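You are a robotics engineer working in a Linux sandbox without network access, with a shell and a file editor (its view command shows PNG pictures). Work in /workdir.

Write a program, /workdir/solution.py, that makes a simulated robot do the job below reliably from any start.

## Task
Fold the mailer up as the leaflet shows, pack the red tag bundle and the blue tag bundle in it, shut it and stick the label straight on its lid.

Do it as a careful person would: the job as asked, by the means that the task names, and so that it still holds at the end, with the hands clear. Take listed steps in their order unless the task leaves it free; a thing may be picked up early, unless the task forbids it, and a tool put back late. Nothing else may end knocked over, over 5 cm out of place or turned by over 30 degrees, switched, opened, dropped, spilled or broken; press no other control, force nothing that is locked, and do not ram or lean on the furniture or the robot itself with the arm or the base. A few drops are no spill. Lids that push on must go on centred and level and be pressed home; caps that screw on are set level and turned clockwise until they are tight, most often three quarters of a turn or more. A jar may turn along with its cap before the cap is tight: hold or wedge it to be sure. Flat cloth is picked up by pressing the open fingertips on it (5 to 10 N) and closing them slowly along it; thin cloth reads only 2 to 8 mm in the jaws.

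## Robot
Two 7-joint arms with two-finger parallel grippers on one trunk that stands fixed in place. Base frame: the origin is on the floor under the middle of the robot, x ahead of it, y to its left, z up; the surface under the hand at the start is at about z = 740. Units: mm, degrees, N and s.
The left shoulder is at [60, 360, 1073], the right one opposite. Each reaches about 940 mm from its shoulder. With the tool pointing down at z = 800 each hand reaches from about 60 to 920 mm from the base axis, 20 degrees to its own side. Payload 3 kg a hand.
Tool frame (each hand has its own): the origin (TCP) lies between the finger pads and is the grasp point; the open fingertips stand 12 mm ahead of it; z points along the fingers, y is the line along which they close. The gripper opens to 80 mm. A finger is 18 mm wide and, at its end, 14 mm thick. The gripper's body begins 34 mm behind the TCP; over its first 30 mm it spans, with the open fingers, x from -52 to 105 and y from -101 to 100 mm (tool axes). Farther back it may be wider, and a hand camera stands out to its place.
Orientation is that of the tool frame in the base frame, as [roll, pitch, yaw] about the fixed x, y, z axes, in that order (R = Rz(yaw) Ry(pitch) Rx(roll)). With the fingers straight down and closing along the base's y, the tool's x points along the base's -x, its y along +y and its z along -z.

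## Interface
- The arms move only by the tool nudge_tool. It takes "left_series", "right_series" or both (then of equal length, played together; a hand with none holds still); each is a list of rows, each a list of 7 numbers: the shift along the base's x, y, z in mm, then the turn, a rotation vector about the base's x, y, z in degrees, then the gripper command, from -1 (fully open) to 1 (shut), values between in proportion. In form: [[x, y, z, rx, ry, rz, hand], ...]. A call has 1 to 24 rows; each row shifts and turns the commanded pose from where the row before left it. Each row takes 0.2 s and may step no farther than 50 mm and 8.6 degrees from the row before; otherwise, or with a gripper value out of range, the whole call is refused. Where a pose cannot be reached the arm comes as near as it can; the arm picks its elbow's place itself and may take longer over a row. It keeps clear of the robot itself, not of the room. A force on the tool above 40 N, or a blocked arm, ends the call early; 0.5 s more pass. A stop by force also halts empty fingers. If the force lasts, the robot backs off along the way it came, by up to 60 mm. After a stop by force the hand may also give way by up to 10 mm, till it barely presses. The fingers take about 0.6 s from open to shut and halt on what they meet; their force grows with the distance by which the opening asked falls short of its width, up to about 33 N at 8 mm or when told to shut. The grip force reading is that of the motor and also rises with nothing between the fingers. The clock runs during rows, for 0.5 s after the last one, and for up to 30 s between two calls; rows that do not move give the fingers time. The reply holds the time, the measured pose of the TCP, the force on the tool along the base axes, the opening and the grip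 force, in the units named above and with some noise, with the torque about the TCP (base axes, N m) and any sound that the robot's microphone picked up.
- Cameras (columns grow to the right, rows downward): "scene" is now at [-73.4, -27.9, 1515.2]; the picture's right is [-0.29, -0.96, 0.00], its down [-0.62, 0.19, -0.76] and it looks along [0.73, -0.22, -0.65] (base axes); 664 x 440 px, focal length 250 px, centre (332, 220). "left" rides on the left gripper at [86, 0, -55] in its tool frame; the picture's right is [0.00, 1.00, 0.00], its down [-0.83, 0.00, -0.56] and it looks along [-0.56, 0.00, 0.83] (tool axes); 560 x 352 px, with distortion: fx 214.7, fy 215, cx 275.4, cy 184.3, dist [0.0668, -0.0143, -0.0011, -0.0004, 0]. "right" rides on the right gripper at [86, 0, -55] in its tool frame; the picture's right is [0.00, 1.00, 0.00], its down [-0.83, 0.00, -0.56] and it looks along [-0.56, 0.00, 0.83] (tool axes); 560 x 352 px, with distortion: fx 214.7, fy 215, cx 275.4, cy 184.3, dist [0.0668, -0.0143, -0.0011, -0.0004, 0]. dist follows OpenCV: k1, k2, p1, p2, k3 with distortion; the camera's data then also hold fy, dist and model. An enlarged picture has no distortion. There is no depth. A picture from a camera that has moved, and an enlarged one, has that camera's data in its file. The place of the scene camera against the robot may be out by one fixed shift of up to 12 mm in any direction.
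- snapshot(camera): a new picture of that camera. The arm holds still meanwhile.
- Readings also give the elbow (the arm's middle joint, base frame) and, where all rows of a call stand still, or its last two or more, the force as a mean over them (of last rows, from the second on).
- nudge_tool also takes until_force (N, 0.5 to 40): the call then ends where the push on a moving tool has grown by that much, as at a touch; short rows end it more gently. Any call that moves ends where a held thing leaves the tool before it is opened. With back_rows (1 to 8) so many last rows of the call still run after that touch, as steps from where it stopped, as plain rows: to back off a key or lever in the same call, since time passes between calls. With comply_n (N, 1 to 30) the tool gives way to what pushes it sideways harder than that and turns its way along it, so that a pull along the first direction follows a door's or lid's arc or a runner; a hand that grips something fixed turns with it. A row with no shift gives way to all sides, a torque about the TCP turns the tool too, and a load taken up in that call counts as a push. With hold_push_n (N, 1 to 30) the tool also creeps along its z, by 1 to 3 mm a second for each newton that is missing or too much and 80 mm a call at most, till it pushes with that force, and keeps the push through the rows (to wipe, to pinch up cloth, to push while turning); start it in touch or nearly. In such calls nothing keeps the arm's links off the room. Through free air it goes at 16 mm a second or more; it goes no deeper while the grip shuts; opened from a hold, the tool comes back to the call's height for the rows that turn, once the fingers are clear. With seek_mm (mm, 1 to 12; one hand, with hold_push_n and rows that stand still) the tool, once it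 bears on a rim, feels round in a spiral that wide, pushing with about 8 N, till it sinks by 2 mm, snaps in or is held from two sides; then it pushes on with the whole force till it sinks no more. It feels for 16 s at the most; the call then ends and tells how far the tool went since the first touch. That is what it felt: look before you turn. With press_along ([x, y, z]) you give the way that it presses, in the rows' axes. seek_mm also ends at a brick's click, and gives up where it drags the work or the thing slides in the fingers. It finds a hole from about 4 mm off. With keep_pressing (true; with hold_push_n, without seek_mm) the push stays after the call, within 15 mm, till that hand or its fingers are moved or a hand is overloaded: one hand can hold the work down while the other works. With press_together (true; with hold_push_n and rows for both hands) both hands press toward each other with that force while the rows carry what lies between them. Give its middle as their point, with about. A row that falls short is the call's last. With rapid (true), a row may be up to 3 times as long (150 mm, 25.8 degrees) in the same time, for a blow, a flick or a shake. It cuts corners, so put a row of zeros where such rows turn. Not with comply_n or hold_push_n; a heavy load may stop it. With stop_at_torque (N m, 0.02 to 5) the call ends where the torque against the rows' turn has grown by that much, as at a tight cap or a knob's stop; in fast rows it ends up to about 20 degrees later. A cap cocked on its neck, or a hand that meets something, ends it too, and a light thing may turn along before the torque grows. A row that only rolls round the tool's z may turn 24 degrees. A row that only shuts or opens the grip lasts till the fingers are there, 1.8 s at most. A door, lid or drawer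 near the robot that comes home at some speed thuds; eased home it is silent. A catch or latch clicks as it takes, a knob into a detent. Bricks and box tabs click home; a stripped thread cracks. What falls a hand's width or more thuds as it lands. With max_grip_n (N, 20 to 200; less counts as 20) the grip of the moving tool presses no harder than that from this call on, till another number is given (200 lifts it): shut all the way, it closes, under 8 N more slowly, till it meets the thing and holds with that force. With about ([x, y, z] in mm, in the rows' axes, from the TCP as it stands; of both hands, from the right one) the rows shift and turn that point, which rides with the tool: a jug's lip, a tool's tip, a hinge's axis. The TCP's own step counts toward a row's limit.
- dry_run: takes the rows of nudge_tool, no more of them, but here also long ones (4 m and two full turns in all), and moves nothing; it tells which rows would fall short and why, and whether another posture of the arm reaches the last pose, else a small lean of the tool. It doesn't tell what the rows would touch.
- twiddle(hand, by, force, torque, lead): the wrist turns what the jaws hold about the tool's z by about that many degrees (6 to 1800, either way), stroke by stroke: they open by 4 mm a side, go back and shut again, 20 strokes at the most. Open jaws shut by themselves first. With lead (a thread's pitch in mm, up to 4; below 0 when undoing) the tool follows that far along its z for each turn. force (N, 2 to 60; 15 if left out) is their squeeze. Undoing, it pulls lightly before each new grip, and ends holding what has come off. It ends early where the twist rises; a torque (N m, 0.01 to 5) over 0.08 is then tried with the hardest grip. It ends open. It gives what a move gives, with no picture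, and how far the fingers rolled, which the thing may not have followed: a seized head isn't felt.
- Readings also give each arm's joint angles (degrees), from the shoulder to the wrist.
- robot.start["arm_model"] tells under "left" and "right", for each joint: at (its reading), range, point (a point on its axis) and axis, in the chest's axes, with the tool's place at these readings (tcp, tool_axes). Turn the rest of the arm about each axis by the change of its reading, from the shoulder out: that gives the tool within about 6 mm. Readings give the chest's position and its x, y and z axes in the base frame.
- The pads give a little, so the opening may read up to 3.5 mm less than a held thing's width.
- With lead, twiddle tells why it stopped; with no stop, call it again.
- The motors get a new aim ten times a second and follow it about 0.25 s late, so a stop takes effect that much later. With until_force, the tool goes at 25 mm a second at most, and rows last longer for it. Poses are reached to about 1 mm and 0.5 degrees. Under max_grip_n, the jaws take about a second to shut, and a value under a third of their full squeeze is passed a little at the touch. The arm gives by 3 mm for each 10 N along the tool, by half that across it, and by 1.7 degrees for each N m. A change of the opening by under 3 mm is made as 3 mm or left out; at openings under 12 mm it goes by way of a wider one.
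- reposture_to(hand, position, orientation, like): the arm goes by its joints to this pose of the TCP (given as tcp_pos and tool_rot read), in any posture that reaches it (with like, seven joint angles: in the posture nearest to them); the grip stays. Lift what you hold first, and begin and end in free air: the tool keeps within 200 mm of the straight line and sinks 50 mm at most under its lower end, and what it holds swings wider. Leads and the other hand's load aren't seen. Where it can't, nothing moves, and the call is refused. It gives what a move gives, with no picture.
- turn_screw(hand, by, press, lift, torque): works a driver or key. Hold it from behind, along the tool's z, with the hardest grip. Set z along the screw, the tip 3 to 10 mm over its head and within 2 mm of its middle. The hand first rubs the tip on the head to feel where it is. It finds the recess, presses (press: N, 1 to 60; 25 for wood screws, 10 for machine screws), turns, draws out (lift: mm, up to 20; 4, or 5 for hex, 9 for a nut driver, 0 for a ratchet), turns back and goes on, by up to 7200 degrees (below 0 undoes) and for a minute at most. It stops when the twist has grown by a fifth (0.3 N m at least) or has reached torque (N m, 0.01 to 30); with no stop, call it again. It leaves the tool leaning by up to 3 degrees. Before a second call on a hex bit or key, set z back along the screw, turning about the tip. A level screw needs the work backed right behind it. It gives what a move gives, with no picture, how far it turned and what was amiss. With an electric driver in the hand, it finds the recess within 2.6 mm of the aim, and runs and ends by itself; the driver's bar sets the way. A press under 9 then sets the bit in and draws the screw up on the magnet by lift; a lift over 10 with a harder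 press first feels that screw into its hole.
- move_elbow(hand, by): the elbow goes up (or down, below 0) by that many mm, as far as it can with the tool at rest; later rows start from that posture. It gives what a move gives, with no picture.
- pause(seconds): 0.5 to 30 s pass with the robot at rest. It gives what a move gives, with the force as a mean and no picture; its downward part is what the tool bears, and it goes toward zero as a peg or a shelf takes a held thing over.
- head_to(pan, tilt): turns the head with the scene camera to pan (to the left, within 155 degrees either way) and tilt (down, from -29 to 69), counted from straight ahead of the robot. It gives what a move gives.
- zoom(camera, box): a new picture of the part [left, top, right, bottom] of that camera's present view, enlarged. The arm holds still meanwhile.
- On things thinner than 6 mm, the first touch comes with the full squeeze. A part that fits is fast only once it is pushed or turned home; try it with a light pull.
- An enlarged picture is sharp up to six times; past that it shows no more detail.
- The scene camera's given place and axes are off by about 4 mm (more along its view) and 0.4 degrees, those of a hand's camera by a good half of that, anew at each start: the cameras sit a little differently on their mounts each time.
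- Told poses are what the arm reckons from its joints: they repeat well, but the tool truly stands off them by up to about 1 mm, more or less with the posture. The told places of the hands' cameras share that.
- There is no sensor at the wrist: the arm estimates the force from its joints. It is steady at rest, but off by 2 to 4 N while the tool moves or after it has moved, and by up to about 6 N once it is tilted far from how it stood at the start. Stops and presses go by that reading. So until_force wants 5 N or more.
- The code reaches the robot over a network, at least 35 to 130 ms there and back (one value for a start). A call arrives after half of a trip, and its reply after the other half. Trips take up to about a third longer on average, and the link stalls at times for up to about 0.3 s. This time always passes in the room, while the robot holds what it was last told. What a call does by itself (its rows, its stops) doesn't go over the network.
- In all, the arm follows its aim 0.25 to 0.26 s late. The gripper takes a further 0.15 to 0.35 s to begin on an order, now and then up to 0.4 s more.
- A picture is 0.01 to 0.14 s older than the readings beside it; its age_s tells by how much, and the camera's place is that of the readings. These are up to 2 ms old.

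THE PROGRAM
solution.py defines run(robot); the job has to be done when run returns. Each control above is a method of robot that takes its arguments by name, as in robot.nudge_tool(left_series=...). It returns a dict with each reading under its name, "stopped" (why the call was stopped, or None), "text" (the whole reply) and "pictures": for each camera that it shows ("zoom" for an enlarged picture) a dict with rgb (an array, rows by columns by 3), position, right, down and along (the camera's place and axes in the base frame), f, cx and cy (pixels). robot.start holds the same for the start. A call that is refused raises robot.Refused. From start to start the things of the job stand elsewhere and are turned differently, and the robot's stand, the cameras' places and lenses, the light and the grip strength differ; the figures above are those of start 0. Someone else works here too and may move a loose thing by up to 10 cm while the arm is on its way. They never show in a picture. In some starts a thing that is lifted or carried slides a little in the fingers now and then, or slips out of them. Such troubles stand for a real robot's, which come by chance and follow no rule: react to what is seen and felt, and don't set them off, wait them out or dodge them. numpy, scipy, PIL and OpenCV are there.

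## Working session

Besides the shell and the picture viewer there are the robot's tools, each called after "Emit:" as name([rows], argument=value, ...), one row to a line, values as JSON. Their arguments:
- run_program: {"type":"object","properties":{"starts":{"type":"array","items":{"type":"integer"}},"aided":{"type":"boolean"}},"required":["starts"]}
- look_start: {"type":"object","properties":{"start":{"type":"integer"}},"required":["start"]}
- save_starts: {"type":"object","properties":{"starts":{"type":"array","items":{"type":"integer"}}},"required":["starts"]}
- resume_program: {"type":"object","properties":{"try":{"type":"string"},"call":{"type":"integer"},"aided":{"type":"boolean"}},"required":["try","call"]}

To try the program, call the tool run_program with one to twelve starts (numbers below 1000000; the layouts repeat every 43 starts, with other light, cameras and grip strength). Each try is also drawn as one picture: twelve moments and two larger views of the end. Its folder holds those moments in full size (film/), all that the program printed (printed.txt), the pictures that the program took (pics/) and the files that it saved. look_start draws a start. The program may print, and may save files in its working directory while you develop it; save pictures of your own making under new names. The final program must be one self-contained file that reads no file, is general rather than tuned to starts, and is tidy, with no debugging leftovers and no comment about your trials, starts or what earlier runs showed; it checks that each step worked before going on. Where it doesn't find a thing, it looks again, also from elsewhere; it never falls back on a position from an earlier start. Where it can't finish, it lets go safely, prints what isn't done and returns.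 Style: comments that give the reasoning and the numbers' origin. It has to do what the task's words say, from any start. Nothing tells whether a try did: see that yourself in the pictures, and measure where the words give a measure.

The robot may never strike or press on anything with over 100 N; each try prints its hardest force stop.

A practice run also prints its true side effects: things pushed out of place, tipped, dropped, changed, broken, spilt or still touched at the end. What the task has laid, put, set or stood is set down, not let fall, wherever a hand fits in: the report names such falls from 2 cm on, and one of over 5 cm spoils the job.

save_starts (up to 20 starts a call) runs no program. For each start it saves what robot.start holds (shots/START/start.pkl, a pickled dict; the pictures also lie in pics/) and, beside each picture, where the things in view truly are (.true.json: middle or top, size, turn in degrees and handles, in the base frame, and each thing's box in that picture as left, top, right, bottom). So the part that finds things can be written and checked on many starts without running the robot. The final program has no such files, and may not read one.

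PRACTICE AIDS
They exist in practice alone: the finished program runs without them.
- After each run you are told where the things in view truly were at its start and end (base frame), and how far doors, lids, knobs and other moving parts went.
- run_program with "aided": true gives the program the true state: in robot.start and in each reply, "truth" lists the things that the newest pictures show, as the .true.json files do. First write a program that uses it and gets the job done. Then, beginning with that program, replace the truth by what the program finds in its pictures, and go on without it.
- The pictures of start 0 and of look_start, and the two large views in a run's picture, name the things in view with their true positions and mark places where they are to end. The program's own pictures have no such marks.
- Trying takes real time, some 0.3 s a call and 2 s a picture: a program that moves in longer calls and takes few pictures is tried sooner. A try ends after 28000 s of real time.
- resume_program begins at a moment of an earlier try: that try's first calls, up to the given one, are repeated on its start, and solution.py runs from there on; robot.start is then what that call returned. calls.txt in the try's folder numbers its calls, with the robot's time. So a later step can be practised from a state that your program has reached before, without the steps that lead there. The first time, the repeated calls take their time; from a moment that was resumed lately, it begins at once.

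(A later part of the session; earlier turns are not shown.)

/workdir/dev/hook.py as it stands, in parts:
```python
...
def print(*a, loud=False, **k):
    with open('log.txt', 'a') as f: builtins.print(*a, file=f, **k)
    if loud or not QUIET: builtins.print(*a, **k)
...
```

View /workdir/t248.png

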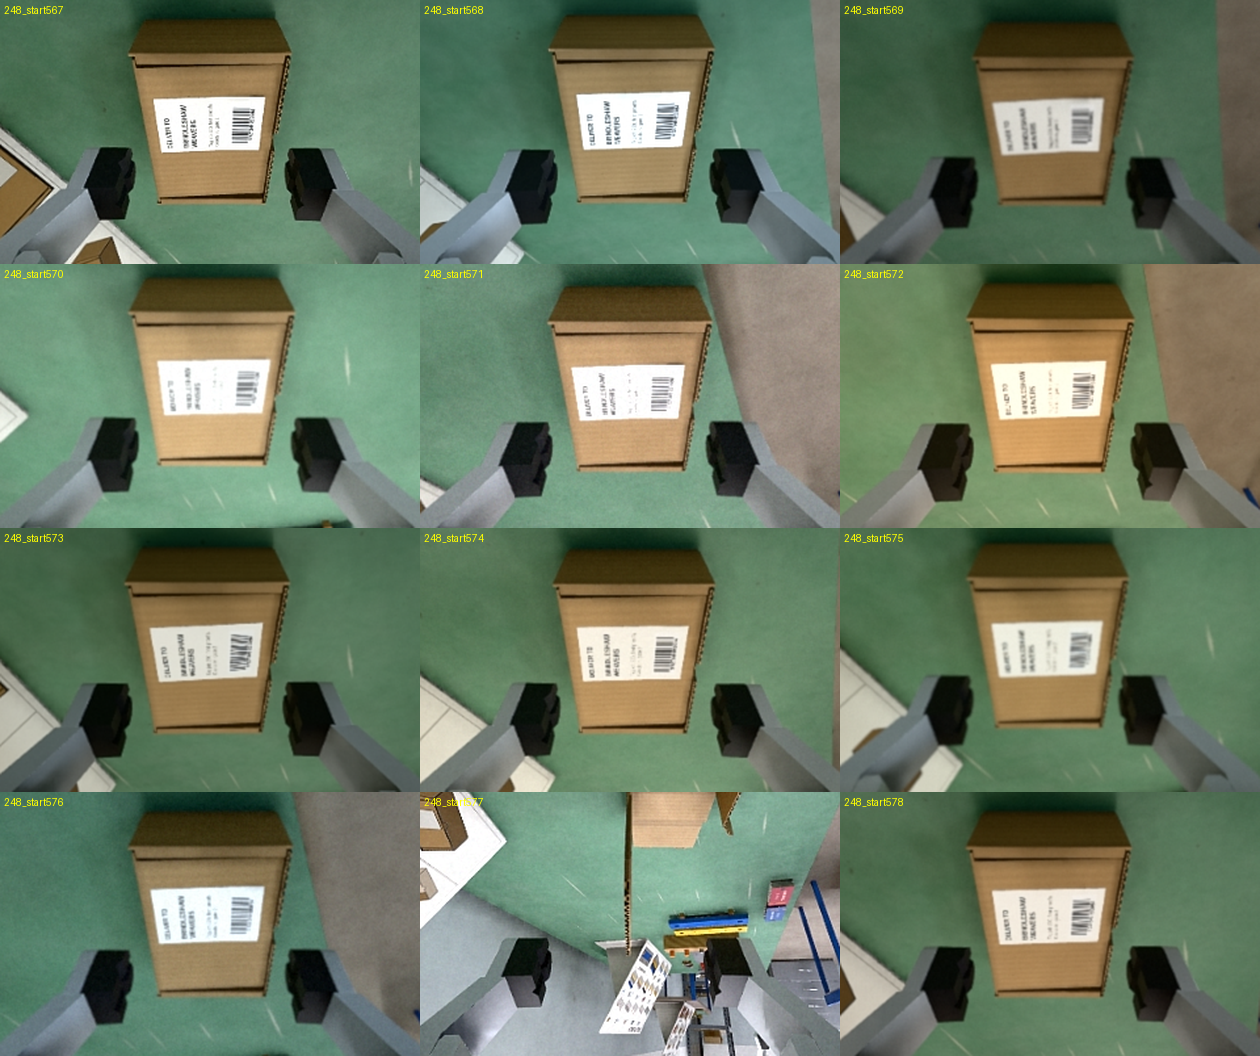

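View /workdir/runs/248_start577/film.png

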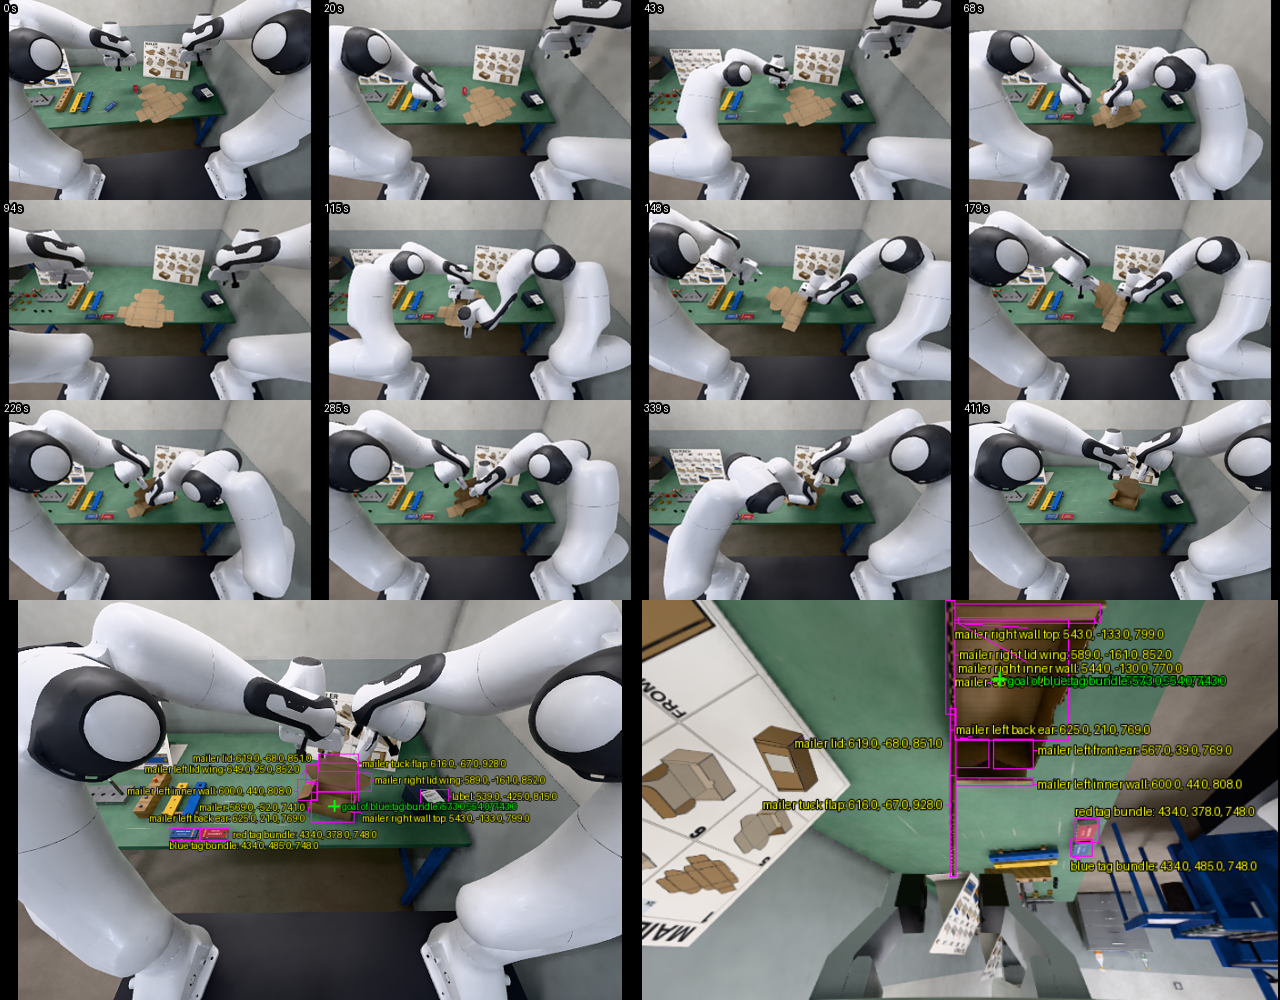

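```bash
cd /workdir; cmp solution.py dev/plain_248.py && echo "solution.py is the build just run"; ls runs/248_start577/pics | grep png | tail -6; ls runs/248_start577/film | tail -4; for d in runs/248_start*; do echo "$d $(grep -c 'snapshot\|zoom' $d/calls.txt) pics; tail: $(grep 'snapshot\|zoom' $d/calls.txt | tail -8 | awk '{printf "%s ", $2}')"; done; grep -n -i "trial\|start [0-9]\|debug\|earlier run\|truth\|print(" solution.py; wc -l solution.py
python3 - <<'E'
from PIL import Image
import glob
p=sorted(glob.glob('/workdir/runs/248_start577/pics/*.png'))[-4:]
ims=[Image.open(x).convert('RGB') for x in p]
o=Image.new('RGB',(1120,704))
for i,m in enumerate(ims): o.paste(m.resize((560,352)),((i%2)*560,(i//2)*352))
o.save('/workdir/t577.png'); print(p)
E
```

```text
solution.py is the build just run
170_right.png
188_right.png
191_right.png
195_left.png
212_left.png
222_left.png
08_226s.png
09_285s.png
10_339s.png
11_411s.png
runs/248_start567 65 pics; tail: 654.3 660.1 666.2 689.1 696.5 704.5 733.4 754.5 
runs/248_start568 59 pics; tail: 637.8 643.4 649.8 672.4 679.3 687.0 712.9 733.1 
runs/248_start569 60 pics; tail: 637.2 642.9 649.4 672.1 679.2 686.4 712.8 733.4 
runs/248_start570 68 pics; tail: 670.6 676.2 684.2 707.1 715.3 723.4 749.4 770.0 
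runs/248_start571 67 pics; tail: 651.4 657.0 663.6 686.2 693.3 701.0 728.5 748.7 
runs/248_start572 61 pics; tail: 634.3 640.6 647.1 669.7 676.4 683.4 710.5 730.7 
runs/248_start573 71 pics; tail: 656.9 662.5 670.0 692.7 700.6 708.0 736.2 756.9 
runs/248_start574 62 pics; tail: 628.1 634.5 640.9 663.4 670.6 677.9 705.0 725.4 
runs/248_start575 65 pics; tail: 652.5 658.0 666.3 689.2 698.2 705.6 731.6 752.2 
runs/248_start576 73 pics; tail: 722.9 728.5 736.1 759.2 767.0 774.7 801.4 822.0 
runs/248_start577 33 pics; tail: 210.7 254.1 275.1 312.9 316.1 322.3 366.6 387.8 
runs/248_start578 62 pics; tail: 642.6 648.3 655.1 678.2 686.6 694.2 721.3 742.5 
647:        """Set the opening in place; the fingers take up to 0.6 s and start 0.15 to 0.75 s late."""
1919:            print(f"Stopped: {trouble}. Not done: {', '.join(dict.fromkeys(part for part, *_ in plan[done:]))}.")
1920 solution.py
['/workdir/runs/248_start577/pics/191_right.png', '/workdir/runs/248_start577/pics/195_left.png', '/workdir/runs/248_start577/pics/212_left.png', '/workdir/runs/248_start577/pics/222_left.png']
```

View /workdir/t577.png

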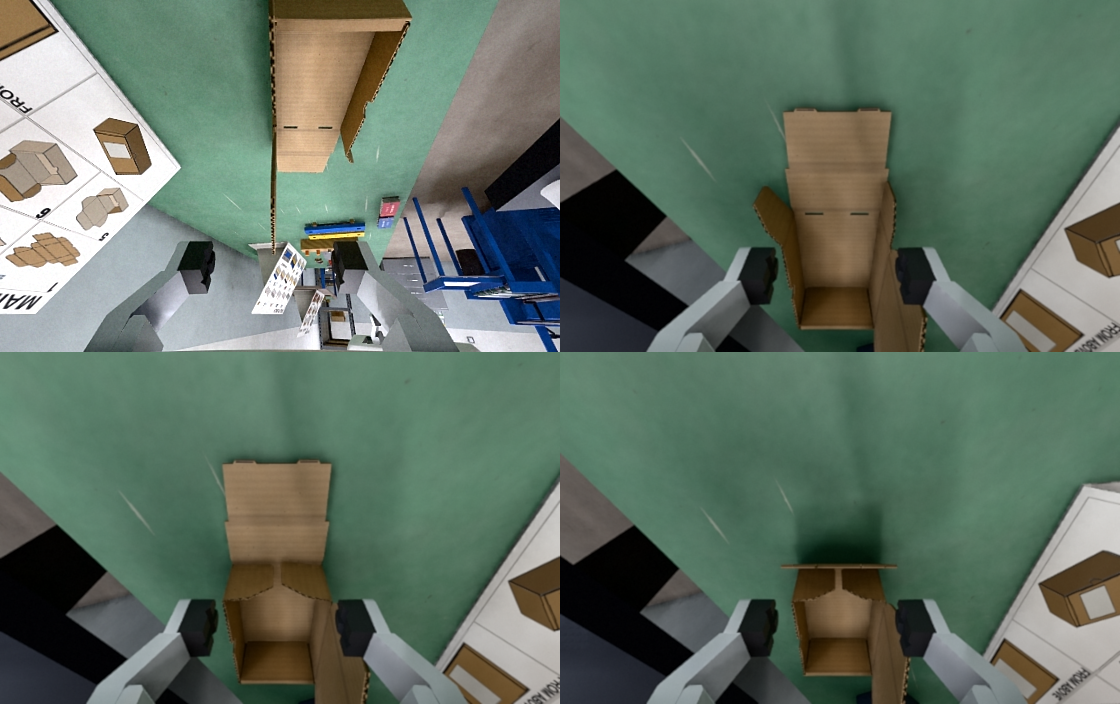

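View /workdir/runs/248_start576/film.png

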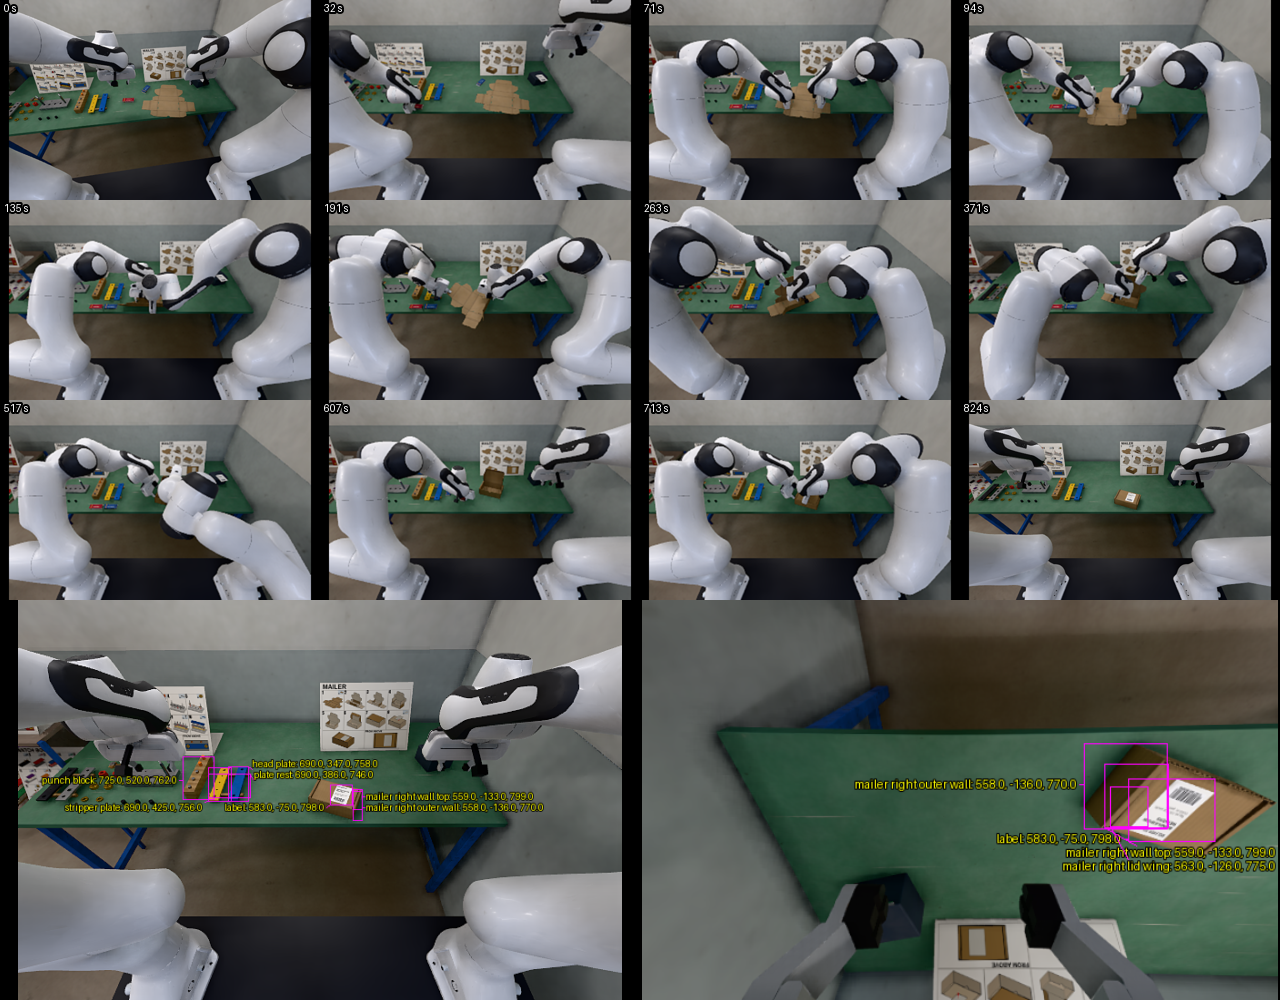

